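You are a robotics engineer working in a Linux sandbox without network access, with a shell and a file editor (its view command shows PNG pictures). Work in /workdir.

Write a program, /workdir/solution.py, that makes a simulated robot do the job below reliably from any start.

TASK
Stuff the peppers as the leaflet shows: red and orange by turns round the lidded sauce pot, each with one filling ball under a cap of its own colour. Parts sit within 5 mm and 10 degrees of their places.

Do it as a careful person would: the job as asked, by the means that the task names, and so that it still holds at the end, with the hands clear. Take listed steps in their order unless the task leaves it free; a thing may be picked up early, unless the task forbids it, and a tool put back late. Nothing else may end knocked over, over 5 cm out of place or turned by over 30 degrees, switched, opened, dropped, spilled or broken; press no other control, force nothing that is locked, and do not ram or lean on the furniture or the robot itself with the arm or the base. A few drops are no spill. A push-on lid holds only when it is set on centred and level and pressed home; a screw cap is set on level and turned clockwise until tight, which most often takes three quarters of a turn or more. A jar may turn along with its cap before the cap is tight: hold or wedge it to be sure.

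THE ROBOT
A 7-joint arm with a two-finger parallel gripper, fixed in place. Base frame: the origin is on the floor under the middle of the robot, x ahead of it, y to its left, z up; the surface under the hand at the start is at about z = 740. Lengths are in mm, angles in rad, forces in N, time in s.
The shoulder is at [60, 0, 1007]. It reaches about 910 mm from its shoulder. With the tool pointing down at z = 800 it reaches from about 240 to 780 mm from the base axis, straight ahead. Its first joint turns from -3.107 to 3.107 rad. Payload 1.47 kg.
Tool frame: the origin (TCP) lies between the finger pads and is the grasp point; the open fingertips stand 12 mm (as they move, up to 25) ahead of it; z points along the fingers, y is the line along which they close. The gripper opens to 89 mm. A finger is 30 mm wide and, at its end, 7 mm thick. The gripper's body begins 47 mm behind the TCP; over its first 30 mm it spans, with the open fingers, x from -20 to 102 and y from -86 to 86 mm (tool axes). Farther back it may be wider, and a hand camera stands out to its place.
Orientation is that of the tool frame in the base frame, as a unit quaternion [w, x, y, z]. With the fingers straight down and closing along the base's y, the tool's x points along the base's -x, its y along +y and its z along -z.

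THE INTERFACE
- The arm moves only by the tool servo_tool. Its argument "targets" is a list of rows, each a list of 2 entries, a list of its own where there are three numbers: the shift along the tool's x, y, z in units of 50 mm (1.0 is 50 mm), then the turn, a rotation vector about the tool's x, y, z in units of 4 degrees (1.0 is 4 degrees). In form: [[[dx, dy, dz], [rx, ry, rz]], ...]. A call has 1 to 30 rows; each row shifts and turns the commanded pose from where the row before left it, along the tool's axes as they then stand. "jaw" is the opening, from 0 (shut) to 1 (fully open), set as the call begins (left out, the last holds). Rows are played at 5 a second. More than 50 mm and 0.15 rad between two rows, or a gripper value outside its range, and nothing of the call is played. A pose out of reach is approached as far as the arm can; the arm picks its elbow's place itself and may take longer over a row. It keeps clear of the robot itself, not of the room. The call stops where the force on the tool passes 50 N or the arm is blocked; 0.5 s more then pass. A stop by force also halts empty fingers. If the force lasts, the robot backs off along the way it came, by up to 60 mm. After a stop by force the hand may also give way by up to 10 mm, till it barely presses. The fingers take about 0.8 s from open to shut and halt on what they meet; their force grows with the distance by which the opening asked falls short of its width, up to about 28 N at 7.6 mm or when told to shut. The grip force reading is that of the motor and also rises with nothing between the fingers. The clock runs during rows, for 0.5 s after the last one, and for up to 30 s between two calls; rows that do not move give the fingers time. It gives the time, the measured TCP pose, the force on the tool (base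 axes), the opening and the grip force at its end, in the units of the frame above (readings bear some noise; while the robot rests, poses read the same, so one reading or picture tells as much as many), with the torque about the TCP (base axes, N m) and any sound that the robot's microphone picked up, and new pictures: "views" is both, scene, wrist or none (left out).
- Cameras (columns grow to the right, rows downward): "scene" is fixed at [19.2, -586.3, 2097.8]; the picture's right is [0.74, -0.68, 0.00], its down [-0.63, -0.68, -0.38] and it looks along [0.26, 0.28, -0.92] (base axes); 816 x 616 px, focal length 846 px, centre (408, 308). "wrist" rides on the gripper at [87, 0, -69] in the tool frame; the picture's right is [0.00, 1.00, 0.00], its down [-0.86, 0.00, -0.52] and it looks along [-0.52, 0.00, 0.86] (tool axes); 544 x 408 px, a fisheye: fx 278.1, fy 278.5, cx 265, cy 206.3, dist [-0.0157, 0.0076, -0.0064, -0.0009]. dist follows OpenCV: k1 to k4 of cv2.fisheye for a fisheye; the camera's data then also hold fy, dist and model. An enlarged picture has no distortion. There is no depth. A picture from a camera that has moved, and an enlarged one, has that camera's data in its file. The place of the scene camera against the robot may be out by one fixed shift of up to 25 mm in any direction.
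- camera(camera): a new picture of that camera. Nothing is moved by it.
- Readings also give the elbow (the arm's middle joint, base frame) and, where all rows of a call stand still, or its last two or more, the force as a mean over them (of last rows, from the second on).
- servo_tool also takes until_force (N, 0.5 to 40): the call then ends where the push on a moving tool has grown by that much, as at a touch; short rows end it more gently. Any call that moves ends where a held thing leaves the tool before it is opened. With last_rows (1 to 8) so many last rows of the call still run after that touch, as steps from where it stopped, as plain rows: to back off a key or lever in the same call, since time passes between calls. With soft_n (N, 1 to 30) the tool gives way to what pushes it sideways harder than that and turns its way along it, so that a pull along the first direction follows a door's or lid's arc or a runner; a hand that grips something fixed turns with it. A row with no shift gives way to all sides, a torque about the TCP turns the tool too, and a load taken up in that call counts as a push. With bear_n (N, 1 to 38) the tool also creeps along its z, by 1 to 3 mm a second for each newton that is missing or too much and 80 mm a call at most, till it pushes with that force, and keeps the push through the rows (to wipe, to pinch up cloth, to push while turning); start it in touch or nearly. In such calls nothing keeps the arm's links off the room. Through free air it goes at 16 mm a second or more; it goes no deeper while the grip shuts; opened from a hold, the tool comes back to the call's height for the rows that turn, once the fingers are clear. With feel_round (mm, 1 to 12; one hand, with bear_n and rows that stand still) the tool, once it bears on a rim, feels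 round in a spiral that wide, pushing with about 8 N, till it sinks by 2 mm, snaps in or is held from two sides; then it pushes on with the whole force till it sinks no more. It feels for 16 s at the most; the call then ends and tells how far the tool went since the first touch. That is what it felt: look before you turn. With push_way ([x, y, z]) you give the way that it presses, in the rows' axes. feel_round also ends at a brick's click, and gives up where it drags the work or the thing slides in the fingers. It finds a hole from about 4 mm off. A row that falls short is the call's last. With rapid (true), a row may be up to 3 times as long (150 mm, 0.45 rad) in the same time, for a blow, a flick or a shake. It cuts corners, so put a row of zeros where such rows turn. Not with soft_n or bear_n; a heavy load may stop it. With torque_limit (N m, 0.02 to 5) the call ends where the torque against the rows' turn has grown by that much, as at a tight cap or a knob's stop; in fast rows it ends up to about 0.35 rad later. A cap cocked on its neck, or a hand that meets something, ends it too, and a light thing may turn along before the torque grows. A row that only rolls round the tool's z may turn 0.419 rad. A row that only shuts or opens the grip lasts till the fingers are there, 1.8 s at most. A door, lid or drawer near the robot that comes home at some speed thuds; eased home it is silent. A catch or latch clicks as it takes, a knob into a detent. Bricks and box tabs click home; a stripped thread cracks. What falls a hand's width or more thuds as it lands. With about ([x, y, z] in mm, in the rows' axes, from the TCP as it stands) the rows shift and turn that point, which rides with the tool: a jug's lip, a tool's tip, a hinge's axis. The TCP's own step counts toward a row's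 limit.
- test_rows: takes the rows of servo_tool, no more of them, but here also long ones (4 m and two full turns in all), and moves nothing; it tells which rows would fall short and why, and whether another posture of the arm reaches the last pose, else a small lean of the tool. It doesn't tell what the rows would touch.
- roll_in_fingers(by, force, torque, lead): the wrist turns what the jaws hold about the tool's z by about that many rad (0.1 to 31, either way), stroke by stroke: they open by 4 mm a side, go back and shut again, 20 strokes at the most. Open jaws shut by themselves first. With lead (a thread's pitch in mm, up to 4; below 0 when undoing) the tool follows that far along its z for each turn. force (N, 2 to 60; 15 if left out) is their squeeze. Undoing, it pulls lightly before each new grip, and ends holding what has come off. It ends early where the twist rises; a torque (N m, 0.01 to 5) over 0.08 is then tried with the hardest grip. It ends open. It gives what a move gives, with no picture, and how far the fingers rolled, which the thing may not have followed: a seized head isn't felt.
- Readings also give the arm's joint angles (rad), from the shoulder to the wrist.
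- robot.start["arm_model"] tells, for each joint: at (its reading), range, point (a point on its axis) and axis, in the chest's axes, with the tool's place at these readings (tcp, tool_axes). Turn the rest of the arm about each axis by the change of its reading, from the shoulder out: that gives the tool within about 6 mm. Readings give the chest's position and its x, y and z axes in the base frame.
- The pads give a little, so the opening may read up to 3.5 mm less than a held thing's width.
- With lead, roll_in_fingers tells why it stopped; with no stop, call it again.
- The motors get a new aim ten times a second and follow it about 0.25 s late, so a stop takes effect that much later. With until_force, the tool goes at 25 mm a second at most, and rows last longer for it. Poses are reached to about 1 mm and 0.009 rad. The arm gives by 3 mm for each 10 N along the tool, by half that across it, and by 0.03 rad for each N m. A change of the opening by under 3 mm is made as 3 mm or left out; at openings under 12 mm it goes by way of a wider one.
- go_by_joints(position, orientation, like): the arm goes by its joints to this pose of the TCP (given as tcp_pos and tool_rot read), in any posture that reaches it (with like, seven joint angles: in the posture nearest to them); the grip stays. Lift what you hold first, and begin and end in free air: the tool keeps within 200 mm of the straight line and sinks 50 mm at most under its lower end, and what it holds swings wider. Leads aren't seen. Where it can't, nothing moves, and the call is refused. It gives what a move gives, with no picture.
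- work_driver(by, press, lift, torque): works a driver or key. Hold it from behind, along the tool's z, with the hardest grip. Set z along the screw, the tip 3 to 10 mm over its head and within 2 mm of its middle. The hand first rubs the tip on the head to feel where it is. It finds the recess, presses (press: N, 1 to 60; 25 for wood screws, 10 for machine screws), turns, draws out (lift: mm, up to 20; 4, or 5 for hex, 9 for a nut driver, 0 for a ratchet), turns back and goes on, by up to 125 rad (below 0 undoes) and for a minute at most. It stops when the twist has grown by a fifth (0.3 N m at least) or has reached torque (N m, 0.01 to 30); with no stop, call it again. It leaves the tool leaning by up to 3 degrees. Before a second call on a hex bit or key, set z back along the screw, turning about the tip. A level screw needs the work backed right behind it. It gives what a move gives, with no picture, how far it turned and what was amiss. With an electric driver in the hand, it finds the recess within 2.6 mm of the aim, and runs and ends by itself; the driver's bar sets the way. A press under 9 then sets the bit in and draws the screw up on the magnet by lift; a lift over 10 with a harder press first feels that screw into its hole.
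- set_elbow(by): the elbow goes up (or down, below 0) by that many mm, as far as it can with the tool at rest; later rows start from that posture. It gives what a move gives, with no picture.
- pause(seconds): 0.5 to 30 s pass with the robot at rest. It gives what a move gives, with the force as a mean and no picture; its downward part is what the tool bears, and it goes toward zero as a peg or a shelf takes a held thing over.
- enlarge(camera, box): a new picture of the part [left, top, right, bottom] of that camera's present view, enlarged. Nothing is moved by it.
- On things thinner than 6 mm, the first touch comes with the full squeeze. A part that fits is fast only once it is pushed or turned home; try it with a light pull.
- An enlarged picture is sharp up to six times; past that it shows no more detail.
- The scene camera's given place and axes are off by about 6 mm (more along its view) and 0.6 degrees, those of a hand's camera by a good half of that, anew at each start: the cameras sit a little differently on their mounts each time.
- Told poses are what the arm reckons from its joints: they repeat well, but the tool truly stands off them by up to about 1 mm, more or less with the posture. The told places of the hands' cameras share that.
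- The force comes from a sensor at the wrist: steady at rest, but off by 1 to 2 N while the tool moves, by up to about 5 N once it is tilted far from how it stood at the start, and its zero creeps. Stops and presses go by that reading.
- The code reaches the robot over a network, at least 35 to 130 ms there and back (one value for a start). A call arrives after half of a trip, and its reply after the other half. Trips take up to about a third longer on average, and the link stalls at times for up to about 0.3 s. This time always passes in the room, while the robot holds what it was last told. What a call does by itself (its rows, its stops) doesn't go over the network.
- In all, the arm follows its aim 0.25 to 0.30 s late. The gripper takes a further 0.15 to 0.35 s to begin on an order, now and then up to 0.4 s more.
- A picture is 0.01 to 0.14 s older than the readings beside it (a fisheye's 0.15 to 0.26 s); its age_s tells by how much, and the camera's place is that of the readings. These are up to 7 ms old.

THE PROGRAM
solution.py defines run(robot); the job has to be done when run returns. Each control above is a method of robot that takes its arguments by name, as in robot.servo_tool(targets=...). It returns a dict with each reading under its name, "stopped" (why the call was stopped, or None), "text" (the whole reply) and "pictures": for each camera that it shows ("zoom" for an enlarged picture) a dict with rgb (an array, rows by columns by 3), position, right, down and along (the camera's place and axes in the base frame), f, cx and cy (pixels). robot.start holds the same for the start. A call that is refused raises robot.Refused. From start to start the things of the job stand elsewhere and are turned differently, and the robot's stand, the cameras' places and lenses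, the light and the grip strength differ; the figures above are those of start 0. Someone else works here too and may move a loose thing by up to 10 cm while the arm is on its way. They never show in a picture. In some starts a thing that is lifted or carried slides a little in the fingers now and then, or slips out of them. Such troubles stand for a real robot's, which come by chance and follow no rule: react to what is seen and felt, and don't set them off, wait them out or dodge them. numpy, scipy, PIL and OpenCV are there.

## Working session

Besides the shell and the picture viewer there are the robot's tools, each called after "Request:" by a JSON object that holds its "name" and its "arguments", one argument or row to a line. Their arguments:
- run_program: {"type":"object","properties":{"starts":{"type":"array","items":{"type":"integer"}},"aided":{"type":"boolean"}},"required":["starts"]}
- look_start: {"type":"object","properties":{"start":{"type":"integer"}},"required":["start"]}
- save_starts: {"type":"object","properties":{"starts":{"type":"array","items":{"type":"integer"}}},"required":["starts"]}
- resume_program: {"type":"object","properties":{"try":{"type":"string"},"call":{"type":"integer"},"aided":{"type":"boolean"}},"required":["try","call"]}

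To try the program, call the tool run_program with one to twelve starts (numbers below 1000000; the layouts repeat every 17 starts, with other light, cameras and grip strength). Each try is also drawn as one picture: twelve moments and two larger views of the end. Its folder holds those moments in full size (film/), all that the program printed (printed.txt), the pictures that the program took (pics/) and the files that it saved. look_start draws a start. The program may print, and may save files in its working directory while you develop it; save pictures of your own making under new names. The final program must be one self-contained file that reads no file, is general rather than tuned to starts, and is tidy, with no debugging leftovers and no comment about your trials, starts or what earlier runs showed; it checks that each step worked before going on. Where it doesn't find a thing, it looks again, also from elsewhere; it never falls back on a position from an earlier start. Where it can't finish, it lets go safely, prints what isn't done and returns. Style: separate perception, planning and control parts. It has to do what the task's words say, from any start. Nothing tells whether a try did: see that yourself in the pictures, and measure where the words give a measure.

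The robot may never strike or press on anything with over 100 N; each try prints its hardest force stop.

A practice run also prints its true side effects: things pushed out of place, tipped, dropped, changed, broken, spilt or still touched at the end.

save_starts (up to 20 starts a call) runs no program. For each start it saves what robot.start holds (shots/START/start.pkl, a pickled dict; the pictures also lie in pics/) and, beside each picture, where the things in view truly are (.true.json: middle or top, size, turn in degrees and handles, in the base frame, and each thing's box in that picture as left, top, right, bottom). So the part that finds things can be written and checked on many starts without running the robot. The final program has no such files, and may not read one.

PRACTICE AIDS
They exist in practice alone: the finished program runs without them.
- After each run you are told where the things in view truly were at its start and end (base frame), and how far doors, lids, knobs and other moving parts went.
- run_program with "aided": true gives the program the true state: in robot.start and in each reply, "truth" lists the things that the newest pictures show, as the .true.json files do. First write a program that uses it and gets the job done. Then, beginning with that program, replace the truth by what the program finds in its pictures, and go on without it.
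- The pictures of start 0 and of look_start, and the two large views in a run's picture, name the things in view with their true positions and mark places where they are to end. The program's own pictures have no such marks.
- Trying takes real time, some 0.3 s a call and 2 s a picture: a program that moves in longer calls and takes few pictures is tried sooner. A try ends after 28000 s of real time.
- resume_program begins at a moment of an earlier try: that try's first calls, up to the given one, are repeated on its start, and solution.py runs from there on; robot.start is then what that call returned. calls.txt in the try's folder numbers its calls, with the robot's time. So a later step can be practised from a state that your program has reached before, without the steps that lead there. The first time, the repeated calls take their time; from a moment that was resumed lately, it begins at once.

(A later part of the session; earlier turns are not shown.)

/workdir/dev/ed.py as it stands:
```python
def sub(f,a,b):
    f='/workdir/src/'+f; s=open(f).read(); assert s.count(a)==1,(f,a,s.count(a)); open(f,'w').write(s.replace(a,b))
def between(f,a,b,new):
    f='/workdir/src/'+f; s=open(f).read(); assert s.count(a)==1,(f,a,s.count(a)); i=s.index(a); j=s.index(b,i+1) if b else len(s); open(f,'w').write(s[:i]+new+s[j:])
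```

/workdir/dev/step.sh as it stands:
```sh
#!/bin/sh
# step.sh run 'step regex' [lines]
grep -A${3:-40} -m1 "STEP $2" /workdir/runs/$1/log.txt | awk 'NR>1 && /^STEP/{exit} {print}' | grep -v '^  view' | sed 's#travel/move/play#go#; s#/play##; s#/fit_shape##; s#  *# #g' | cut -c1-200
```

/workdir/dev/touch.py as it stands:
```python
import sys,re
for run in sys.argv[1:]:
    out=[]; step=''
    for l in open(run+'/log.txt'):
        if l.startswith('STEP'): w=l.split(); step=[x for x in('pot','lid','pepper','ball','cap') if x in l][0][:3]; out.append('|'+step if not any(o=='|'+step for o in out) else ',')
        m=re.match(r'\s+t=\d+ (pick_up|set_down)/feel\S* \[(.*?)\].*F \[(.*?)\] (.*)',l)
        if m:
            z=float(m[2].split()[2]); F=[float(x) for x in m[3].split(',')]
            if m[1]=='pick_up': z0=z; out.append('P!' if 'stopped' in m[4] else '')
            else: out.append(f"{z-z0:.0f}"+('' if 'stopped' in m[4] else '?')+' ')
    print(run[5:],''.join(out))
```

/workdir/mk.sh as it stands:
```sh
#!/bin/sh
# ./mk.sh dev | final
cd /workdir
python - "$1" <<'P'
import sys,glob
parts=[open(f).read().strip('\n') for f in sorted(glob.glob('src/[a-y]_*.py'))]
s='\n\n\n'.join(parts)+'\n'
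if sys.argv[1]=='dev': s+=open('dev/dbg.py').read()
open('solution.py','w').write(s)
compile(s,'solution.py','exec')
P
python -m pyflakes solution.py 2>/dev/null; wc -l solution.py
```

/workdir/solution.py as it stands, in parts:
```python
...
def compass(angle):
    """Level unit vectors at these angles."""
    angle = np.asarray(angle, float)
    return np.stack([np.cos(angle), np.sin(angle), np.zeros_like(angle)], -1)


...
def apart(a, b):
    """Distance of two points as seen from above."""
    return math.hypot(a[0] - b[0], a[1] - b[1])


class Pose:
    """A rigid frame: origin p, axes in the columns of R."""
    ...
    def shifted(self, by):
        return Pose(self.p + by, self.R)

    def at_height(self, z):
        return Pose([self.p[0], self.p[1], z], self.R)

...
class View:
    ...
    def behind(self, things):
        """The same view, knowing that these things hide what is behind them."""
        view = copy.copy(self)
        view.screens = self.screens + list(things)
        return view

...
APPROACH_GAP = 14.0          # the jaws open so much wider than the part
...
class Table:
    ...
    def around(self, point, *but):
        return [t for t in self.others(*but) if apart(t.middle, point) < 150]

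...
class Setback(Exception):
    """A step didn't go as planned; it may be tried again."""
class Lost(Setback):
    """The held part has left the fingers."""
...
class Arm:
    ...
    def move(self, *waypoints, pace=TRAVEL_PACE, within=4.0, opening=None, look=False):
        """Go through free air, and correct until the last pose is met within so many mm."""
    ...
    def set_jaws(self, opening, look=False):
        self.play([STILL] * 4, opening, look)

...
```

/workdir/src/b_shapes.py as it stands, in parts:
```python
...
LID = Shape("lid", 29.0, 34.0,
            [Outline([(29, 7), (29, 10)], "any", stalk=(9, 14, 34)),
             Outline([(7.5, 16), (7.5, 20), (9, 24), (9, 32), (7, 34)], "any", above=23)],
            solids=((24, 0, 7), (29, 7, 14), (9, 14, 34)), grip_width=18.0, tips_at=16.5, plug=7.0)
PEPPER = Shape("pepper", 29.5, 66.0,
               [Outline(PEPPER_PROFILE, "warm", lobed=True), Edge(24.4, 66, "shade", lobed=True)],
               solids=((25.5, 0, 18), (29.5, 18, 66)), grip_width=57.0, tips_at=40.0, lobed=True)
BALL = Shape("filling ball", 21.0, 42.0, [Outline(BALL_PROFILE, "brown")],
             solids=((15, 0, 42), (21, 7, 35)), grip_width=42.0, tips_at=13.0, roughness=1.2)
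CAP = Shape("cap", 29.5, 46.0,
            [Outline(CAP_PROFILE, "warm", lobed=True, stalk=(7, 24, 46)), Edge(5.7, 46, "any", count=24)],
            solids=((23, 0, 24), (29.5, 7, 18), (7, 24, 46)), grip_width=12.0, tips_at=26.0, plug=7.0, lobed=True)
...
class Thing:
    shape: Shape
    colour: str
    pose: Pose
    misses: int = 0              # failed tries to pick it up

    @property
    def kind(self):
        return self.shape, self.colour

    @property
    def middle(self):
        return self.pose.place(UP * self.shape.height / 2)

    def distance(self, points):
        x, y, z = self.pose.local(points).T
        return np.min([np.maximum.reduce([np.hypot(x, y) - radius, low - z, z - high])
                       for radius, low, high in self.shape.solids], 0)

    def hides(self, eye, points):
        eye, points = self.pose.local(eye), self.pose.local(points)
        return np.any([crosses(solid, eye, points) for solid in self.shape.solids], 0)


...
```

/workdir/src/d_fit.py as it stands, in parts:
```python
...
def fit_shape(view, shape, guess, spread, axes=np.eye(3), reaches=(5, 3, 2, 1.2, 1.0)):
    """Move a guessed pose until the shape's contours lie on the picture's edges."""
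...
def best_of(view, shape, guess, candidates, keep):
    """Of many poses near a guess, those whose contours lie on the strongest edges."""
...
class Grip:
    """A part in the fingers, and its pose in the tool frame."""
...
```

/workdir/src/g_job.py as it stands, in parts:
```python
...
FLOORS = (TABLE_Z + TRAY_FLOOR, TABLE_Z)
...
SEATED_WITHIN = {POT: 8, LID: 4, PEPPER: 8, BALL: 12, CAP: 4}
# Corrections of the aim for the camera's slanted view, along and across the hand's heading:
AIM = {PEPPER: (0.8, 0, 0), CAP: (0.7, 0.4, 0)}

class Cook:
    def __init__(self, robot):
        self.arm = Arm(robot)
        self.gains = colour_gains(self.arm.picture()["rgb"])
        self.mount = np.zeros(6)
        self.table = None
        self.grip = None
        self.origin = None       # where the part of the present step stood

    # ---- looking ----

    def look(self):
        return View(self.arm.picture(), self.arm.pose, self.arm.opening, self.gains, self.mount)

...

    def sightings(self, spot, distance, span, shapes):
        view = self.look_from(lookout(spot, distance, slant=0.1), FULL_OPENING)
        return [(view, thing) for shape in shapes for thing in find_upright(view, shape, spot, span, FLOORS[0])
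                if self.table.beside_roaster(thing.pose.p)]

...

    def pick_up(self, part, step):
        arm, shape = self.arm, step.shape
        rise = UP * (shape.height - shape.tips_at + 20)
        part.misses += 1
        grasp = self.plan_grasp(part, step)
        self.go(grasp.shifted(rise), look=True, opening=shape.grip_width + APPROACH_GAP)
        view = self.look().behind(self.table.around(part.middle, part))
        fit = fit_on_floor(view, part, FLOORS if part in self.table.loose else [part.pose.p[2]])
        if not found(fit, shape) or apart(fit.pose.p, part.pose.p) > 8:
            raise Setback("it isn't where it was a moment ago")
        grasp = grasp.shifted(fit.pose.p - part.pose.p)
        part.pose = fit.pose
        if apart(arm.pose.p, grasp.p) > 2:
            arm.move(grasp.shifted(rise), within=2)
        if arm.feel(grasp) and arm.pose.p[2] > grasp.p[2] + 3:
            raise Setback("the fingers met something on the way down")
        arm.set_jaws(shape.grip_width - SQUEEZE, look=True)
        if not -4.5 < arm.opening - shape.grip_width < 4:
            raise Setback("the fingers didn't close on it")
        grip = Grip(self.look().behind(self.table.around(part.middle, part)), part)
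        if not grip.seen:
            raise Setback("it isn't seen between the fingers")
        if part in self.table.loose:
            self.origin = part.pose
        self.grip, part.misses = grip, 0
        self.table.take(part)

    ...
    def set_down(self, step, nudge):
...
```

```bash
cd /workdir && python dev/ends.py runs/018_* | grep -v slot; python dev/bias.py runs/018_* | grep -v '^  '; python dev/touch.py runs/018_* | tail -8 | cut -c1-220; grep -c SURVEY runs/018_*/log.txt | cut -d: -f2 | tr '\n' ' '; dev/step.sh 018_start34 'sauce pot' 40 | grep -v pick_up | cut -c1-150 | sed -n 2,12p
```

```text
pep 62 off mean/95/max 1.2 2.7 3.5 yaw sd/max 1.5 4.0 tilt 0.0 mean xy [0.11 0.1 ] sd [1.   1.01]
cap 60 off mean/95/max 1.7 3.4 4.4 yaw sd/max 1.2 3.0 tilt 0.0 mean xy [0.24 0.13] sd [1.2  1.51]
rel 50 off mean/95/max 1.2 2.2 3.0 yaw sd/max 1.7 5.0 tilt 0.0 mean xy [ 0.04 -0.09] sd [0.93 0.93]
pepper 62 mean [-0.01 -0.15] sd [1.14 0.85]
cap 50 mean [-0.06 -0.09] sd [0.92 0.94]
018_start37 |pot|lid|pep,,,,,|bal,,,,,|cap,,,,,
018_start38 |pot|lid|pep,,,,,|bal,,,,,|cap,,,,,
018_start39 |pot|lid|pep,,,,,|bal,,,,,|cap,,,,,
018_start40 |pot|lid|pep,,,,,|bal,,,,,|cap,,,,,
018_start41 |pot|lid|pep,,,,,|bal,,,,,|cap,,,,,
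018_start42 |pot|lid|pep,,,,,|bal,,,,,|cap,,,,,
018_start43 |pot|lid|pep,,,,,|bal,,,,,|cap,,,,,
018_start44 |pot|lid|pep,,,,,|bal,,,,,|cap,,,,,
1 1 1 1 1 1 1 1 1 1 1 1  t=69 move/call [ 469.4 -376.2 914.3] tilt 20 j [-0.2 -0.5 -0.1] open 69.8 g 0.1 F [0.2, 0.7, 0.0] 
 t=72 move/call [ 511.5 -414.9 841.2] tilt 0 j [-0.4 -0.4 -0.2] open 69.8 g 0.2 F [0.1, 0.0, 0.0] 
 fit_on_floor/refit sauce pot [ 511.6 -414.8 744. ] yaw -20 tilt 0.0 sup 1.00/99 tool [-0.1 0.1 97.2] 
 fit_on_floor/refit sauce pot [ 509. -411.2 740. ] yaw -10 tilt 0.0 sup 0.61/99 tool [ -4.5 -0.8 101.2] 
 t=75 feel/call [ 511.4 -414.5 802. ] tilt 0 j [-0.4 -0.4 -0.2] open 69.8 g 0.0 F [0.1, 0.1, 0.2] 
 t=77 set_jaws/call [ 511.2 -414.8 802.3] tilt 0 j [-0.4 -0.4 -0.2] open 56.2 g 23.6 F [-1.1, -1.5, 0.7] 
 t=79 move/call [ 511.4 -416. 929.3] tilt 0 j [-0.4 -0.4 -0.1] open 46.8 g 0.0 F [0.2, -0.1, -0.3] stopped in row 7: the held thing left the tool; the
!! Lost it slipped out of the fingers
 t=81 set_jaws/call [ 511.3 -416. 929.5] tilt 0 j [-0.4 -0.4 -0.1] open 69.8 g 0.0 F [0.3, 0.2, 0.4] 
 t=83 move/call [ 469.5 -377.3 913.9] tilt 20 j [-0.3 -0.5 -0.1] open 69.8 g 0.1 F [0.2, 0.5, 0.0] 
 t=86 move/call [ 505.5 -421.5 841.3] tilt 0 j [-0.4 -0.4 -0.2] open 69.8 g 0.0 F [0.0, 0.0, 0.2] 
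/workdir/dev/ends.py:20: RuntimeWarning: Mean of empty slice.
  print('   by slot',[a[a[:,5]==s,3:5].mean(0).round(1).tolist() for s in range(6)])
numpy/_core/_methods.py:136: RuntimeWarning: invalid value encountered in divide
  ret = um.true_divide(
```

```bash
cd /workdir && python - <<'P'
exec(open('dev/ed.py').read())
sub('g_job.py',"# Corrections of the aim for the camera's slanted view, along and across the hand's heading:","# Trim of the aim, along and across the hand's heading:")
P
./mk.sh final; cp solution.py /tmp/final_v1.py; grep -n -i -E 'open\(|pickle|debug|trial|truth|start' solution.py | cut -c1-140; sed -n '/    def check_grip/,$p' src/g_job.py
```

```text
1552 solution.py
639:    trials = [([guess], CENTRED, 0.0), (sunk, SUNK, 0.08), (slid, SLID, 0.22), (swung, SWUNG, 0.32)]
640:    fits = [(fit_shape(view, shape, start, spread, axes, reaches=(2.5, 1.5, 1.0)), doubt)
641:            for starts, spread, doubt in trials for start in best_of(view, shape, guess, starts, keep=3)]
1091:        self.note(robot.start)
1113:        rows, start = [], self.pose
1114:        rolled = wrap(swivel(start) + self.joints[6]) - self.joints[6]
1116:            spin = swivel(goal) - rolled + wrap(outward(goal.p) - outward(start.p))
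1117:            tip = turn_vector((turn(UP * spin) @ start.R).T @ goal.R)
1118:            length = max(np.linalg.norm(goal.p - start.p) / pace,
1123:            here = start
1125:                there = Pose(start.p + share * (goal.p - start.p),
1126:                             turn(UP * spin * share) @ start.R @ turn(tip * share))
1129:            start, rolled = goal, swivel(goal)
    def check_grip(self):
        """See that the part is still held, and how; returns the view, with that part as a screen."""
        view, part = self.look(), self.grip.part
        if self.arm.opening < part.shape.grip_width - SQUEEZE + 1.5:
            raise Lost("it is no longer in the fingers")
        if part.shape is not BALL:
            self.grip.check(view)
        part.pose = view.tool @ self.grip.pose
        return view.behind([part])

    def check_seat(self, view, step):
        """Refit what the part goes into or onto; tell whether that is where it was."""
        table = self.table
        base = table.placed.get(base_of(step))
        if base is None:
            return self.follow_roaster(view.behind(table.around(table.roaster.p)), table.empty_holes())
        inside = table.placed.get(Step(BALL, "", step.slot))
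        fit = fit_shape(view.behind(table.around(base.middle, base, inside)), base.shape, base.pose, SHIFTED)
        if found(fit, base.shape):
            base.pose = fit.pose
        return found(fit, base.shape)

    def plan_placing(self, step):
        seat = self.table.seat(step)
        goal, cost = best_placing(step.shape, seat, self.grip.pose,
                                  self.table.around(seat.p, self.table.placed.get(base_of(step))))
        if cost == math.inf:
            raise Setback("its seat can't be reached in this grip")
        return goal

    def over(self, goal):
        """A pose above and behind a placing pose, from which the camera sees past the held part."""
        foot = goal.place(self.grip.pose.p)
        return goal.shifted(UP * (CLEAR_Z + 5 - foot[2]) - 35 * compass(heading_of(goal)))

    def let_go(self, pose):
        """Open the fingers round the held part, which now stands at this pose, and draw them off."""
        part, self.grip = self.grip.part, None
        part.pose = pose
        self.arm.set_jaws(part.shape.grip_width + RELEASE_GAP)
        self.arm.move(self.arm.pose.shifted(UP * (part.shape.height - part.shape.tips_at + 10)))

    def set_down(self, step, nudge):
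        arm, shape = self.arm, step.shape
        self.go(self.over(self.plan_placing(step)), look=True)
        if not self.check_seat(self.check_grip(), step):
            self.find_roaster_again()
            self.go(self.over(self.plan_placing(step)), look=True)
            if not self.check_seat(self.check_grip(), step):
                raise Setback("its seat isn't seen")
        rise = UP * (entry_depth(shape) + 9)
        for _ in range(3):
            self.go(self.plan_placing(step).shifted(rise), look=True)
            self.check_seat(self.check_grip(), step)
            seat = self.table.seat(step)
            goal = min(place_options(shape, seat, self.grip.pose), key=lambda pose: arm.off(pose)[1])
            goal = goal.shifted(nudge + turn(UP * heading_of(goal)) @ AIM.get(shape, np.zeros(3)))
            if apart(arm.pose.p, goal.p) > 1.0:
                arm.move(goal.shifted(rise), pace=10, within=1.5)
            if arm.feel(goal, beyond=10) and arm.pose.p[2] - goal.p[2] < SEATED_WITHIN[shape]:
                self.table.placed[step] = self.grip.part
                return self.let_go(seat)
            arm.move(arm.pose.at_height(goal.p[2] + rise[2]), pace=10)
        raise Setback("it doesn't go into its seat")

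    def put_back(self):
        """Set the held part down where it stood."""
        part, table = self.grip.part, self.table
        goal, _ = best_placing(part.shape, self.origin, self.grip.pose, table.around(self.origin.p))
        self.go(goal.shifted(UP * 75))
        self.arm.feel(goal, beyond=25)
        table.loose.append(part)
        self.let_go((self.arm.pose @ self.grip.pose).at_height(self.origin.p[2]))

    # ---- checking and recovering ----

    def seen_on_seat(self, view, step):
        """Whether a step's part shows on its seat; its pose is brought up to date."""
        table = self.table
        part, base = table.placed[step], table.placed.get(base_of(step))
        if step.shape is BALL:
            part.pose = base.pose @ Pose(UP * PEPPER_BOTTOM)
            return holds_ball(view, base.pose)
        self.follow_roaster(view.behind([part]), table.assembly(step.slot))
        inside = table.placed.get(Step(BALL, "", step.slot))
        view = view.behind(table.around(part.middle, part, base, inside))
        fit = fit_any_yaw(view, step.shape, table.seat(step), STANDING)
        if found(fit, step.shape):
            part.pose = fit.pose
        return found(fit, step.shape) and colour_of(view, step.shape, fit.pose) == step.colour

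    def check_placed(self, step):
        """See from straight above that the part is there; tell whether it sits true."""
        table = self.table
        foot, heading = table.seat(step).at_height(TABLE_Z).p, heading_of(self.arm.pose)
        for distance, towards in ((265, heading), (300, outward(foot) - 0.6), (240, outward(foot) + 0.6)):
            if self.seen_on_seat(self.look_from(lookout(foot, distance, towards)), step):
                return table.sits_true(step)
        del table.placed[step]
        raise Lost("it isn't on its seat")

    def recover(self, trouble, step):
        """After a setback, get to a state from which a step can begin: the hand empty and free."""
        if isinstance(trouble, Lost):
            self.grip = None
            below = Pose(self.arm.pose.at_height(FLOORS[0]).p)
            self.table.loose.append(Thing(step.shape, step.colour, below, misses=-2))
        if self.grip is None:
            self.arm.set_jaws(max(self.arm.opening, step.shape.grip_width + APPROACH_GAP))
        if isinstance(trouble, Stuck):
            self.straighten()
        if self.grip:
            self.put_back()

    def straighten(self):
        self.arm.unwind(lookout(self.table.roaster.p, 470))

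    def do(self, step):
        """Do one step, if need be again and again; tell whether its part was then seen to sit true."""
        table, trouble, nudge = self.table, None, np.zeros(3)
        for _ in range(ROUNDS):
            try:
                if trouble:
                    self.recover(trouble, step)
                elif self.arm.wound_up:
                    self.straighten()
                trouble = None
                if step in table.placed:
                    if self.check_placed(step):
                        return True
                    print(f"{step}: it doesn't sit true")
                    nudge = np.clip(nudge - 0.3 * table.offset(step), -1.2, 1.2)
                self.pick_up(table.placed.get(step) or self.find_part(step), step)
                self.set_down(step, nudge)
            except Missing:
                raise
            except Setback as setback:
                trouble = setback
                print(f"{step}: {trouble}")
        if step not in table.placed:
            raise trouble
        return False

    def withdraw(self):
        """Set down anything that is still held, and take the hand out of the way."""
        for _ in range(2):
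            with suppress(Setback):
                if self.grip:
                    self.put_back()
                self.arm.set_jaws(max(self.arm.opening, 30))
                return self.look_from(lookout(self.table.roaster.p, 330))
            with suppress(Setback):
                self.straighten()
        return self.look()


def run(robot):
    cook, todo, doubtful = Cook(robot), leaflet_steps(), []
    try:
        cook.prepare()
        while todo:
            if not cook.do(todo[0]):
                doubtful.append(todo[0])
            todo.pop(0)
    except Setback as trouble:
        print(f"Stopped: {trouble}.")
    if cook.table:
        view = cook.withdraw()
        doubtful += [step for step in cook.table.placed
                     if step.shape in (LID, CAP) and step not in doubtful and not cook.seen_on_seat(view, step)]
    for steps, verdict in ((todo, "Not done"), (doubtful, "Not seen to sit true")):
        if steps:
            print(f"{verdict}: {'; '.join(map(str, steps))}.")
    if not todo and not doubtful:
        print("Done: the pot is lidded and the six peppers are stuffed and capped.")
```

```bash
cd /workdir && python - <<'P'
exec(open('dev/ed.py').read())
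between('g_job.py','        if not -4.5 < arm.opening - shape.grip_width < 4:','        if part in self.table.loose:\n            self.origin','''        grip = Grip(self.look().behind(self.table.around(part.middle, part)), part)
        if not (grip.seen and -4.5 < arm.opening - shape.grip_width < 4):
            arm.set_jaws(shape.grip_width + APPROACH_GAP)
            raise Setback("the fingers didn't close on it")
''')
between('g_job.py','''        if isinstance(trouble, Lost):''','''        if isinstance(trouble, Stuck):''','''        if isinstance(trouble, Lost):
            below, seat = Pose(self.arm.pose.at_height(FLOORS[0]).p), self.table.seat(step)
            if self.grip and apart(below.p, seat.p) < 50:    # it may have fallen into its seat
                self.table.placed[step] = Thing(step.shape, step.colour, seat)
            else:
                self.table.loose.append(Thing(step.shape, step.colour, below, misses=-2))
            self.grip = None
''')
sub('g_job.py','''                self.arm.set_jaws(max(self.arm.opening, 30))
''','')
sub('d_fit.py','''    trials = [(''','''    ways = [(''')
sub('d_fit.py','''    fits = [(fit_shape(view, shape, start, spread, axes, reaches=(2.5, 1.5, 1.0)), doubt)
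            for starts, spread, doubt in trials for start in best_of(view, shape, guess, starts, keep=3)]''','''    fits = [(fit_shape(view, shape, pose, spread, axes, reaches=(2.5, 1.5, 1.0)), doubt)
            for poses, spread, doubt in ways for pose in best_of(view, shape, guess, poses, keep=3)]''')
sub('g_job.py','''    def pick_up(self, part, step):
''','''    def pick_up(self, part, step):
        """Look closely at a part, grip it, and see how it sits in the fingers."""
''')
sub('g_job.py','''    def set_down(self, step, nudge):
''','''    def set_down(self, step, nudge):
        """Carry the held part over its seat, sight both in one picture, and lower it till it touches."""
''')
sub('g_job.py','''    def sightings(self, spot, distance, span, shapes):
''','''    def sightings(self, spot, distance, span, shapes):
        """Look down on a spot; (view, thing) pairs for what stands within `span` of it."""
''')
sub('b_shapes.py','misses: int = 0              # failed tries to pick it up','misses: int = 0              # failed tries to pick it up; parts with fewer are taken first')
sub('g_job.py','''class Cook:
''','''class Cook:
    """Does the leaflet's steps: joins perception, planning and control."""

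''')
P
cat > dev/inject2.py <<'P'

# ---- fault injection (practice only) ----
_done=set(); _cs=Cook.check_seat; _n2={}
def _inj(self,view,step):
    key=(step.shape,step.slot); _n2[key]=_n2.get(key,0)+1; r=_cs(self,view,step)
    if _n2[key]==2 and key in [(LID,None),(PEPPER,1),(PEPPER,4),(BALL,1),(BALL,4),(CAP,1),(CAP,4)]:
        if step.slot==4: self.arm.move(self.arm.pose.shifted(5*compass(1.0)),within=1.5)
        self.arm.set_jaws(step.shape.grip_width+8); raise Lost('INJECTED drop over seat')
    return r
Cook.check_seat=_inj
_gi=Grip.__init__; _k=[0]
def _g(self,*a):
    _gi(self,*a); _k[0]+=1
    if _k[0] in (1,5,12,19): self.seen=False
Grip.__init__=_g
P
./mk.sh dev; cat dev/inject2.py >> solution.py
```

```text
1623 solution.py
```

Request:
{"name": "run_program", "arguments": {
  "starts": [2,6],
  "aided": true
}}

```text
start 2: the program ran to its end; ended at 745 s after 251 calls; force stops 0; side effects: none; picture: runs/019_start2/film.png
truly, at the start (base frame, mm): pepper roaster middle [411.0, 318.0, 758.0], turned -39.0 degrees; red hollow pepper middle [19.0, 486.0, 777.0], turned -38.0 degrees; red pepper cap middle [181.0, 563.0, 767.0], turned -38.0 degrees; filling ball middle [556.0, 87.0, 765.0], turned -48.0 degrees; orange hollow pepper middle [84.0, 436.0, 777.0], turned -1.0 degrees; orange pepper cap middle [116.0, 613.0, 767.0], turned 15.0 degrees; filling ball middle [609.0, 30.0, 765.0], turned 13.0 degrees; red hollow pepper middle [149.0, 386.0, 777.0], turned 36.0 degrees; red pepper cap middle [165.0, 676.0, 767.0], turned 68.0 degrees; filling ball middle [661.0, -28.0, 765.0], turned 74.0 degrees; orange hollow pepper middle [133.0, 500.0, 777.0], turned 73.0 degrees; orange pepper cap middle [246.0,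 513.0, 767.0], turned 121.0 degrees; filling ball middle [612.0, 138.0, 765.0], turned 135.0 degrees; red hollow pepper middle [68.0, 550.0, 777.0], turned 110.0 degrees; red pepper cap middle [295.0, 577.0, 767.0], turned 174.0 degrees; filling ball middle [664.0, 80.0, 765.0], turned -164.0 degrees
truly, at the end (base frame, mm): pepper roaster middle [411.0, 318.0, 758.0], turned -39.0 degrees; red hollow pepper middle [335.0, 287.0, 778.0], turned -127.0 degrees; red pepper cap middle [424.0, 400.0, 827.0], turned -44.0 degrees; orange hollow pepper middle [398.0, 236.0, 778.0], turned -41.0 degrees; orange pepper cap middle [399.0, 237.0, 827.0], turned -40.0 degrees; red hollow pepper middle [475.0, 268.0, 778.0], turned -40.0 degrees; red pepper cap middle [336.0, 289.0, 827.0], turned 51.0 degrees; orange hollow pepper middle [346.0, 369.0, 778.0], turned 53.0 degrees; orange pepper cap middle [486.0, 346.0, 827.0], turned 49.0 degrees; red hollow pepper middle [424.0, 400.0, 778.0], turned 142.0 degrees; red pepper cap middle [475.0, 266.0, 827.0], turned 142.0 degrees; orange hollow pepper middle [487.0, 346.0, 778.0], turned 55.0 degrees; orange pepper cap middle [345.0, 369.0, 827.0], turned -128.0 degrees; sauce pot middle [411.0, 318.0, 773.0], turned -20.0 degrees; sauce pot lid middle [411.0, 319.0, 812.0], turned -12.0 degrees; pepper leaflet middle [593.0, 526.0, 873.0], turned -45.0 degrees
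sauce pot in the middle: the fingers didn't close on it
lid in the middle: INJECTED drop over seat
orange pepper in place 2: the fingers didn't close on it
orange pepper in place 2: INJECTED drop over seat
red pepper in place 5: INJECTED drop over seat
red pepper in place 5: it doesn't sit true
filling ball in place 1: the fingers didn't close on it
filling ball in place 2: INJECTED drop over seat
filling ball in place 5: INJECTED drop over seat
red cap in place 1: the fingers didn't close on it
orange cap in place 2: INJECTED drop over seat
red cap in place 3: it doesn't sit true
red cap in place 5: INJECTED drop over seat
Done: the pot is lidded and the six peppers are stuffed and capped.
real 445 cpu 85 views 156

start 6: the program ran to its end; ended at 744 s after 254 calls; force stops 0; side effects: none; picture: runs/019_start6/film.png
truly, at the start (base frame, mm): pepper roaster middle [447.0, -19.0, 758.0], turned -86.0 degrees; red hollow pepper middle [325.0, 363.0, 777.0], turned -86.0 degrees; red pepper cap middle [490.0, 291.0, 767.0], turned -86.0 degrees; filling ball middle [362.0, -270.0, 765.0], turned -85.0 degrees; orange hollow pepper middle [331.0, 281.0, 777.0], turned -49.0 degrees; orange pepper cap middle [485.0, 373.0, 767.0], turned -33.0 degrees; filling ball middle [369.0, -348.0, 765.0], turned -24.0 degrees; red hollow pepper middle [336.0, 199.0, 777.0], turned -12.0 degrees; red pepper cap middle [565.0, 378.0, 767.0], turned 20.0 degrees; filling ball middle [376.0, -425.0, 765.0], turned 37.0 degrees; orange hollow pepper middle [410.0, 286.0, 777.0], turned 25.0 degrees; orange pepper cap middle [495.0, 209.0, 767.0], turned 73.0 degrees; filling ball middle [437.0, -263.0, 765.0], turned 98.0 degrees; red hollow pepper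 middle [405.0, 368.0, 777.0], turned 62.0 degrees; red pepper cap middle [575.0, 214.0, 767.0], turned 126.0 degrees; filling ball middle [444.0, -341.0, 765.0], turned 159.0 degrees
truly, at the end (base frame, mm): pepper roaster middle [447.0, -19.0, 758.0], turned -86.0 degrees; red hollow pepper middle [375.0, 16.0, 778.0], turned -176.0 degrees; red pepper cap middle [515.0, 28.0, 827.0], turned -86.0 degrees; orange hollow pepper middle [379.0, -65.0, 778.0], turned -87.0 degrees; orange pepper cap middle [378.0, -65.0, 827.0], turned -86.0 degrees; red hollow pepper middle [451.0, -100.0, 778.0], turned -86.0 degrees; red pepper cap middle [375.0, 18.0, 827.0], turned 7.0 degrees; orange hollow pepper middle [442.0, 64.0, 778.0], turned -87.0 degrees; orange pepper cap middle [520.0, -54.0, 827.0], turned 2.0 degrees; red hollow pepper middle [515.0, 27.0, 778.0], turned 96.0 degrees; red pepper cap middle [450.0, -101.0, 827.0], turned 95.0 degrees; orange hollow pepper middle [519.0, -53.0, 778.0], turned 3.0 degrees; orange pepper cap middle [441.0, 64.0, 827.0], turned -177.0 degrees; sauce pot middle [447.0, -19.0, 773.0], turned -51.0 degrees; sauce pot lid middle [447.0, -20.0, 812.0], turned -59.0 degrees; pepper leaflet middle [749.0, 21.0, 873.0], turned -89.0 degrees
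sauce pot in the middle: the fingers didn't close on it
lid in the middle: INJECTED drop over seat
orange pepper in place 2: the fingers didn't close on it
orange pepper in place 2: INJECTED drop over seat
red pepper in place 5: INJECTED drop over seat
red pepper in place 5: it doesn't sit true
filling ball in place 1: the fingers didn't close on it
filling ball in place 2: INJECTED drop over seat
filling ball in place 5: INJECTED drop over seat
red cap in place 1: the fingers didn't close on it
orange cap in place 2: INJECTED drop over seat
orange cap in place 2: it doesn't sit true
red cap in place 5: INJECTED drop over seat
Done: the pot is lidded and the six peppers are stuffed and capped.
real 442 cpu 83 views 156
```

```bash
cd /workdir && cat mk.sh && ./mk.sh final && wc -l solution.py && python3 -c "import ast;ast.parse(open('solution.py').read());print('ok')" && grep -n -i -E "debug|trial|truth|inject|pickle|open\(|imwrite|start [0-9]" solution.py
```

```text
#!/bin/sh
# ./mk.sh dev | final
cd /workdir
python - "$1" <<'P'
import sys,glob
parts=[open(f).read().strip('\n') for f in sorted(glob.glob('src/[a-y]_*.py'))]
s='\n\n\n'.join(parts)+'\n'
if sys.argv[1]=='dev': s+=open('dev/dbg.py').read()
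open('solution.py','w').write(s)
compile(s,'solution.py','exec')
P
python -m pyflakes solution.py 2>/dev/null; wc -l solution.py
1556 solution.py
1556 solution.py
ok
```

```bash
cd /workdir && sed -n 1,520p solution.py
```

```text
"""Stuff six peppers in a roaster, in the order of the leaflet.

The sauce pot goes into the middle hole and gets its lid; red and orange peppers go round it by
turns; each gets a filling ball and then a cap of its own colour.

Parts of this file: geometry, the parts' shapes, perception, planning, control, the job.
Lengths are in mm, angles in rad, forces in N. A part's frame has its origin in the middle of its
foot and z along its axis.
"""
import copy
import math
from contextlib import suppress
from dataclasses import dataclass, replace
from functools import cached_property

import cv2
import numpy as np
from scipy.optimize import least_squares
from scipy.spatial.transform import Rotation

# ======================================================================================
# Geometry
# ======================================================================================

UP = np.array([0.0, 0.0, 1.0])
QUARTER = math.pi / 2


def wrap(angle, period=2 * math.pi):
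    return (angle + period / 2) % period - period / 2


def unit(vector):
    return vector / (np.linalg.norm(vector, axis=-1, keepdims=True) + 1e-12)


def turn(rotation_vector):
    return Rotation.from_rotvec(rotation_vector).as_matrix()


def turn_vector(matrix):
    return Rotation.from_matrix(matrix).as_rotvec()


def compass(angle):
    """Level unit vectors at these angles."""
    angle = np.asarray(angle, float)
    return np.stack([np.cos(angle), np.sin(angle), np.zeros_like(angle)], -1)


def bearing(vector):
    return math.atan2(vector[1], vector[0])


def apart(a, b):
    """Distance of two points as seen from above."""
    return math.hypot(a[0] - b[0], a[1] - b[1])


class Pose:
    """A rigid frame: origin p, axes in the columns of R."""

    def __init__(self, p=(0, 0, 0), R=None):
        self.p = np.array(p, float)
        self.R = np.eye(3) if R is None else np.array(R, float)

    @classmethod
    def upright(cls, p, yaw=0.0):
        return cls(p, turn(UP * yaw))

    def __matmul__(self, other):
        return Pose(self.R @ other.p + self.p, self.R @ other.R)

    def inverse(self):
        return Pose(-self.R.T @ self.p, self.R.T)

    def place(self, points):
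        """Points of this frame, in the outer frame."""
        return np.asarray(points, float) @ self.R.T + self.p

    def local(self, points):
        """Points of the outer frame, in this frame."""
        return (np.asarray(points, float) - self.p) @ self.R

    def shifted(self, by):
        return Pose(self.p + by, self.R)

    def at_height(self, z):
        return Pose([self.p[0], self.p[1], z], self.R)

    def turned(self, rotation_vector, about):
        R = turn(rotation_vector)
        return Pose(R @ (self.p - about) + about, R @ self.R)

    @property
    def axis(self):
        return self.R[:, 2]

    @property
    def yaw(self):
        return math.atan2(self.R[1, 0] - self.R[0, 1], self.R[0, 0] + self.R[1, 1])

    @property
    def tilt(self):
        return math.acos(np.clip(self.R[2, 2], -1, 1))


# ======================================================================================
# The parts' shapes
# ======================================================================================

TABLE_Z = 740.0
TRAY_FLOOR = 4.0         # heights over the table
ROASTER_FLOOR = 5.0
PLATE_TOP = 37.0
PLATE_THICKNESS = 1.2
ROASTER_RADIUS = 128.0
HOLE_RING = 81.3
HOLE_RADIUS = 31.0
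POT_HOLE_RADIUS = 29.2
PEPPER_BOTTOM = 11.0     # a ball rests so far over a pepper's foot
SLOTS = 6
SLOT_ANGLE = 2 * math.pi / SLOTS
CONTOUR_POINTS = 72

FINGER_HALF_WIDTH = 15.0
PAD_THICKNESS = 7.0
KNUCKLE_THICKNESS = 15.0
KNUCKLE_SETBACK = 12.0   # the finger is thicker from so far behind its tip
FULL_OPENING = 89.0


def fingertip(opening):
    """How far the fingertips stand ahead of the TCP: they swing on 55 mm links."""
    return math.sqrt(55.0 ** 2 - (35.5 - (FULL_OPENING - opening) / 2) ** 2) - 30.0


def lobes(angle):
    """A pepper's radius relative to its greatest: four lobes, creased along x and y."""
    return 1 - 0.11 * (1 - np.abs(np.sin(2 * angle))) ** 2


def circle(radius, z, lobed=False, count=CONTOUR_POINTS):
    angle = (np.arange(count) + 0.5) * 2 * math.pi / count
    scale = lobes(angle) if lobed else np.ones(count)
    return compass(angle) * (radius * scale)[:, None] + UP * z


def crosses(cylinder, eye, points):
    """Which lines of sight pass through an upright cylinder (radius, from z, to z)."""
    radius, low, high = cylinder
    sight = points - eye + 1e-9
    nearest = -(sight[..., :2] @ eye[:2]) / (sight[..., :2] ** 2).sum(-1)
    a, b = (np.clip((z - eye[2]) / sight[..., 2], 0, 1) for z in (low, high))
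    share = np.clip(nearest, np.minimum(a, b), np.maximum(a, b))
    return (a != b) & (np.linalg.norm(eye[:2] + sight[..., :2] * share[..., None], axis=-1) < radius + 1)


class Edge:
    """A circular edge of a part. The picture's `channel` is higher inside it than outside.

    An edge that lies `under` a mouth (radius, z) is seen only through that mouth.
    """

    def __init__(self, radius, z, channel, lobed=False, under=None, count=CONTOUR_POINTS):
        self.points = circle(radius, z, lobed, count)
        self.z, self.channel, self.under = z, channel, under

    def trace(self, eye):
        sight = eye - self.points
        shown = sight[:, 2] > 0.15 * np.linalg.norm(sight, axis=1)
        if self.under:
            radius, z = self.under
            crossing = self.points + sight * ((z - self.z) / np.maximum(sight[:, 2:], 1e-6))
            shown &= np.hypot(crossing[:, 0], crossing[:, 1]) < radius - 4.0
        return self.points, shown


class Outline:
    """The silhouette of a turned body with this (radius, z) profile, from `above` upward.

    A `stalk` on the body is a cylinder that may hide some of it.
    """

    def __init__(self, profile, channel, lobed=False, above=-1.0, stalk=(0, 0, 0)):
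        profile = np.array(profile, float)
        run = np.r_[0, np.cumsum(np.linalg.norm(np.diff(profile, axis=0), axis=1))]
        marks = np.union1d(np.arange(0, run[-1], 1.5), run)
        rings = zip(np.interp(marks, run, profile[:, 0]), np.interp(marks, run, profile[:, 1]))
        self.mesh = np.vstack([circle(r, z, lobed, 2 * CONTOUR_POINTS) for r, z in rings])
        self.middle = UP * (profile[0, 1] + profile[-1, 1]) / 2
        self.channel, self.above, self.stalk = channel, above, stalk

    def trace(self, eye):
        along = unit(self.middle - eye)
        right = unit(np.cross(along, UP if abs(along[2]) < 0.9 else [1.0, 0, 0]))
        x, y, depth = ((self.mesh - eye) @ np.array([right, np.cross(along, right), along]).T).T
        sector = ((np.arctan2(y, x) / (2 * math.pi) % 1) * CONTOUR_POINTS).astype(int)
        order = np.lexsort((np.hypot(x, y) / depth, sector))
        outermost = order[np.r_[np.diff(sector[order]) > 0, True]]
        points = self.mesh[outermost]
        return points, (points[:, 2] > self.above) & ~crosses(self.stalk, eye, points)


class Hole:
    """A hole in the roaster's plate: its upper edge on the near side, the lower one beyond."""

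    channel = "hole"

    def __init__(self, middle, radius):
        self.middle = middle
        self.points = circle(radius, PLATE_TOP, count=48) + middle

    def trace(self, eye):
        far = ((self.points - eye)[:, :2] * (self.points - self.middle)[:, :2]).sum(1) > 0
        return self.points - np.outer(far, UP) * PLATE_THICKNESS, np.ones(len(far), bool)


class Mapped:
    """Another contour, on a part that is deformed or turned by a matrix and then shifted."""

    def __init__(self, contour, matrix, shift=0.0):
        self.contour, self.matrix, self.shift, self.channel = contour, matrix, shift, contour.channel

    def trace(self, eye):
        points, shown = self.contour.trace(np.linalg.solve(self.matrix, eye - self.shift))
        return points @ self.matrix.T + self.shift, shown


@dataclass(eq=False)
class Shape:
    name: str
    radius: float
    height: float
    contours: list
    solids: tuple = ()           # cylinders (radius, from z, to z) that enclose it
    grip_width: float = 0.0      # where the fingers take it
    tips_at: float = 0.0         # height of the fingertips over its foot, when they do
    plug: float = 0.0            # how deep its foot sinks into the mouth that it covers
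    lobed: bool = False
    roughness: float = 0.7       # how far its true contours may lie off the model's

    def squashed(self, along, share):
        matrix = np.eye(3) - share * np.outer(along, along)
        return replace(self, contours=[Mapped(c, matrix) for c in self.contours])


PEPPER_PROFILE = [(16, 0), (19.8, 2.5), (22.5, 8), (25.6, 18), (27.7, 28), (28.9, 38), (29.4, 48),
                  (29.5, 58), (29.4, 66)]
CAP_PROFILE = [(29.4, 7), (29.2, 12), (27.8, 15.5), (25.2, 18.5), (20, 22), (14, 23.5)]
BALL_PROFILE = [(20.4 * math.sin(a), 21 - 20.4 * math.cos(a)) for a in np.linspace(0, math.pi, 19)]

POT = Shape("sauce pot", 28.0, 56.0,
            [Edge(23.8, 56, "shade"), Edge(24, 40, "warm", under=(24, 56))],
            solids=((28, 0, 56),), grip_width=56.0, tips_at=37.0, roughness=1.0)
LID = Shape("lid", 29.0, 34.0,
            [Outline([(29, 7), (29, 10)], "any", stalk=(9, 14, 34)),
             Outline([(7.5, 16), (7.5, 20), (9, 24), (9, 32), (7, 34)], "any", above=23)],
            solids=((24, 0, 7), (29, 7, 14), (9, 14, 34)), grip_width=18.0, tips_at=16.5, plug=7.0)
PEPPER = Shape("pepper", 29.5, 66.0,
               [Outline(PEPPER_PROFILE, "warm", lobed=True), Edge(24.4, 66, "shade", lobed=True)],
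               solids=((25.5, 0, 18), (29.5, 18, 66)), grip_width=57.0, tips_at=40.0, lobed=True)
BALL = Shape("filling ball", 21.0, 42.0, [Outline(BALL_PROFILE, "brown")],
             solids=((15, 0, 42), (21, 7, 35)), grip_width=42.0, tips_at=13.0, roughness=1.2)
CAP = Shape("cap", 29.5, 46.0,
            [Outline(CAP_PROFILE, "warm", lobed=True, stalk=(7, 24, 46)), Edge(5.7, 46, "any", count=24)],
            solids=((23, 0, 24), (29.5, 7, 18), (7, 24, 46)), grip_width=12.0, tips_at=26.0, plug=7.0, lobed=True)


@dataclass(eq=False)
class Thing:
    shape: Shape
    colour: str
    pose: Pose
    misses: int = 0              # failed tries to pick it up; parts with fewer are taken first

    @property
    def kind(self):
        return self.shape, self.colour

    @property
    def middle(self):
        return self.pose.place(UP * self.shape.height / 2)

    def distance(self, points):
        x, y, z = self.pose.local(points).T
        return np.min([np.maximum.reduce([np.hypot(x, y) - radius, low - z, z - high])
                       for radius, low, high in self.shape.solids], 0)

    def hides(self, eye, points):
        eye, points = self.pose.local(eye), self.pose.local(points)
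        return np.any([crosses(solid, eye, points) for solid in self.shape.solids], 0)


def hole_middle(slot):
    """In the roaster's frame; slot None is the pot's hole."""
    return np.zeros(3) if slot is None else HOLE_RING * compass(slot * SLOT_ANGLE)


def roaster_shape(empty):
    holes = [Hole(hole_middle(s), POT_HOLE_RADIUS if s is None else HOLE_RADIUS) for s in empty]
    return Shape("roaster", ROASTER_RADIUS, PLATE_TOP, holes)


EMPTY_ROASTER = roaster_shape([None, *range(SLOTS)])


# ======================================================================================
# Perception: pictures
# ======================================================================================

LENS_RADIUS = 278.0      # pixels of the fisheye that show anything
TABLE_GREY = 140.0       # pictures are scaled so that the table top has about this value


def ramp(values, low, high):
    return np.clip((values - low) / (high - low), 0, 1)


def sample(image, pixels):
    pixels = np.asarray(pixels, np.float32)
    return cv2.remap(image, pixels[..., 0], pixels[..., 1], cv2.INTER_CUBIC,
                     borderMode=cv2.BORDER_REPLICATE)


def blobs(mask, size):
    """A soft mask with its specks filled and its thin lines removed."""
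    kernel = cv2.getStructuringElement(cv2.MORPH_ELLIPSE, (size, size))
    for operation in (cv2.MORPH_CLOSE, cv2.MORPH_OPEN):
        mask = cv2.morphologyEx(mask.astype(np.float32), operation, kernel)
    return cv2.GaussianBlur(mask, (0, 0), 0.8)


def colour_gains(rgb):
    """Gains that turn the pale surfaces in a picture into a standard grey."""
    pixels = rgb.reshape(-1, 3).astype(float)
    top = pixels.max(1)
    pale = pixels[(top - pixels.min(1) < 0.25 * top) & (top >= np.median(top)) & (top < 250)]
    return TABLE_GREY / np.median(pale if len(pale) > 100 else pixels + 1, axis=0)


def hand_boxes(opening):
    """The hand's parts that can hide things from its camera, as corner pairs in the tool frame."""
    inner, tip, half = opening / 2 + 0.5, fingertip(opening) + 0.5, FINGER_HALF_WIDTH + 1
    finger = [((-half, inner, -60), (half, inner + PAD_THICKNESS + 1, tip)),
              ((-13, inner, -60), (13, inner + KNUCKLE_THICKNESS + 1, tip - KNUCKLE_SETBACK + 2)),
              ((-21, inner, -60), (21, inner + 22, tip - 42)),
              ((-21, inner, -90), (21, inner + 55, tip - 52))]
    mirrored = [((a[0], -b[1], a[2]), (b[0], -a[1], b[2])) for a, b in finger]
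    return np.array(finger + mirrored + [((-40, -62, -150), (38, 62, -46))], float)


class Colours:
    """What the pixels of an RGB image look like."""

    def __init__(self, rgb):
        self.r, self.g, self.b = (np.maximum(rgb[..., i], 0) for i in range(3))

    @cached_property
    def light(self):
        return np.log(self.r + self.g + self.b + 30)

    @cached_property
    def warmth(self):
        return (self.r - self.b) / (self.r + self.b + 20)

    @cached_property
    def redness(self):
        return (self.r - self.g) / (self.r + self.g + 20)

    @cached_property
    def vivid(self):
        return ramp(self.warmth, 0.3, 0.45) * ramp(self.redness, 0.12, 0.22)

    @cached_property
    def green(self):
        return ramp(-self.redness, 0.02, 0.08) * ramp((self.g - self.b) / (self.g + self.b + 20), 0.05, 0.12)

    @cached_property
    def brown(self):
        return ramp(self.warmth, 0.03, 0.14) * ramp(self.redness, 0.27, 0.19) * ramp(self.redness, -0.02, 0.02)


class View:
    """One picture, with its camera's model and the hand as it stood."""

    def __init__(self, picture, tool, opening, gains, mount=np.zeros(6)):
        self.tool, self.boxes = tool, hand_boxes(opening)
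        u, _, vt = np.linalg.svd(np.array([picture[k] for k in ("right", "down", "along")], float).T)
        self.told = Pose(picture["position"], u @ vt)
        self.focal = np.array([picture["f"], picture.get("fy", picture["f"])], float)
        self.centre = np.array([picture["cx"], picture["cy"]], float)
        self.fisheye = picture["dist"] if picture.get("model") == "fisheye" else None
        self.rgb = cv2.GaussianBlur((picture["rgb"] * gains).astype(np.float32), (0, 0), 0.7)
        self.colours = Colours(self.rgb)
        self.channels, self.screens = {}, []
        self.remount(mount)

    def behind(self, things):
        """The same view, knowing that these things hide what is behind them."""
        view = copy.copy(self)
        view.screens = self.screens + list(things)
        return view

    def remount(self, mount):
        """Correct the told camera by a shift and a turn in its own axes."""
        self.camera = self.told @ Pose(mount[:3], turn(mount[3:]))

    def project(self, points):
        x = self.camera.local(points)
        if self.fisheye is None:
            return x[..., :2] / np.maximum(x[..., 2:], 1.0) * self.focal + self.centre
        off = np.hypot(x[..., 0], x[..., 1]) + 1e-9
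        angle = np.minimum(np.arctan2(off, x[..., 2]), 1.3)
        bent = angle * np.polyval([*self.fisheye[::-1], 1.0], angle ** 2)
        return x[..., :2] * (bent / off)[..., None] * self.focal + self.centre

    def in_frame(self, pixels):
        rows, columns = self.rgb.shape[:2]
        inside = ((pixels > 3) & (pixels < [columns - 4, rows - 4])).all(-1)
        if self.fisheye is not None:
            inside &= np.linalg.norm(pixels - self.centre, axis=-1) < LENS_RADIUS
        return inside

    def shows(self, points):
        """Which of these points are in the picture and not hidden."""
        eye = self.tool.local(self.camera.p)
        sight = self.tool.local(points) - eye + 1e-9
        seen = self.in_frame(self.project(points))
        for low, high in self.boxes:
            a, b = (low - eye) / sight, (high - eye) / sight
            enter, leave = np.minimum(a, b).max(-1), np.maximum(a, b).min(-1)
            seen &= ~((enter < leave) & (enter < 1) & (leave > 0))
        for thing in self.screens:
            seen &= ~thing.hides(self.camera.p, points)
        return seen

    def channel(self, name):
        """An image in which one kind of contour is a step of about 1 or more per pixel."""
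        if name not in self.channels:
            c = self.colours
            makers = {
                "hole": lambda: -12 * np.log(c.r + 8),
                "shade": lambda: -np.sqrt(c.r) * 4,
                "warm": lambda: (c.r - np.maximum(c.b, 0.8 * c.g)) / 3,
                "brown": lambda: 12 * blobs(ramp(c.warmth, 0.0, 0.18) * ramp(c.warmth, 0.42, 0.34), 7),
                "any": lambda: cv2.GaussianBlur(c.light, (0, 0), 0.6) * 70,
            }
            self.channels[name] = np.ascontiguousarray(makers[name](), np.float32)
        return self.channels[name]


class TopView(Colours):
    """A picture laid onto a level plane, as a square map."""

    DIRECTIONS = compass(np.arange(20) * math.pi / 10)[:, :2]

    def __init__(self, view, middle, span, z):
        self.cell = max(1.5, span / 200)
        steps = np.arange(-span, span + self.cell / 2, self.cell)
        self.points = np.stack(np.broadcast_arrays(
            middle[0] + steps[None, :], middle[1] + steps[:, None], z), -1)
        super().__init__(sample(view.rgb, view.project(self.points)))
        self.seen = view.shows(self.points).astype(np.float32)

    def shift(self, values, by):
        """At each cell, the value that lies so many mm from it."""
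        matrix = np.array([[1, 0, -by[0] / self.cell], [0, 1, -by[1] / self.cell]], np.float32)
        return cv2.warpAffine(values.astype(np.float32), matrix, values.shape[::-1])

    def ring(self, values, radius):
        return np.array([self.shift(values, radius * d) for d in self.DIRECTIONS])

    def smooth(self, values, sigma):
        return cv2.GaussianBlur(values.astype(np.float32), (0, 0), sigma / self.cell)

    def all_round(self, evidence, radius):
        """The mean of a ring's evidence over the part of the ring that is in sight."""
        seen = self.ring(self.seen, radius)
        return (evidence * seen).sum(0) / np.maximum(seen.sum(0), 0.8 * len(seen))

    def peaks(self, score, least, spacing, most=10):
        score = score.copy()
        found = []
        while len(found) < most and score.max() > least:
            point = self.points[np.unravel_index(score.argmax(), score.shape)]
            found.append(point)
            score[np.linalg.norm(self.points - point, axis=-1) < spacing] = 0
        return found


# ======================================================================================
# Perception: fitting a shape's contours to a picture
# ======================================================================================

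# How far a fit may be expected to stray from its guess: shifts along x, y, z, then turns.
STANDING = np.array([50, 50, 0.05, 0.001, 0.001, 1.0])
SHIFTED = np.array([50, 50, 0.05, 0.001, 0.001, 0.001])
# For a held part, in the axes of a hand that points straight down:
CENTRED = np.array([0.05, 2, 0.05, 0.001, 0.001, 0.001])
SUNK = np.array([0.05, 2, 20, 0.001, 0.001, 0.001])
SLID = np.array([20, 2, 20, 0.001, 0.001, 0.001])
SWUNG = np.array([20, 2, 20, 0.001, 0.4, 0.001])


@dataclass
class Fit:
    pose: Pose
    support: float       # share of the visible contour that lies on an edge in the picture
    shown: int           # number of contour points in sight
    merit: float = 0.0   # like support, but the higher the more exactly they lie on it


@dataclass
class Contour:
    """Contour points of a shape, and how they lie in a picture."""
    channel: str
    points: np.ndarray   # in the shape's frame
    pixels: np.ndarray
    normals: np.ndarray  # outward
```

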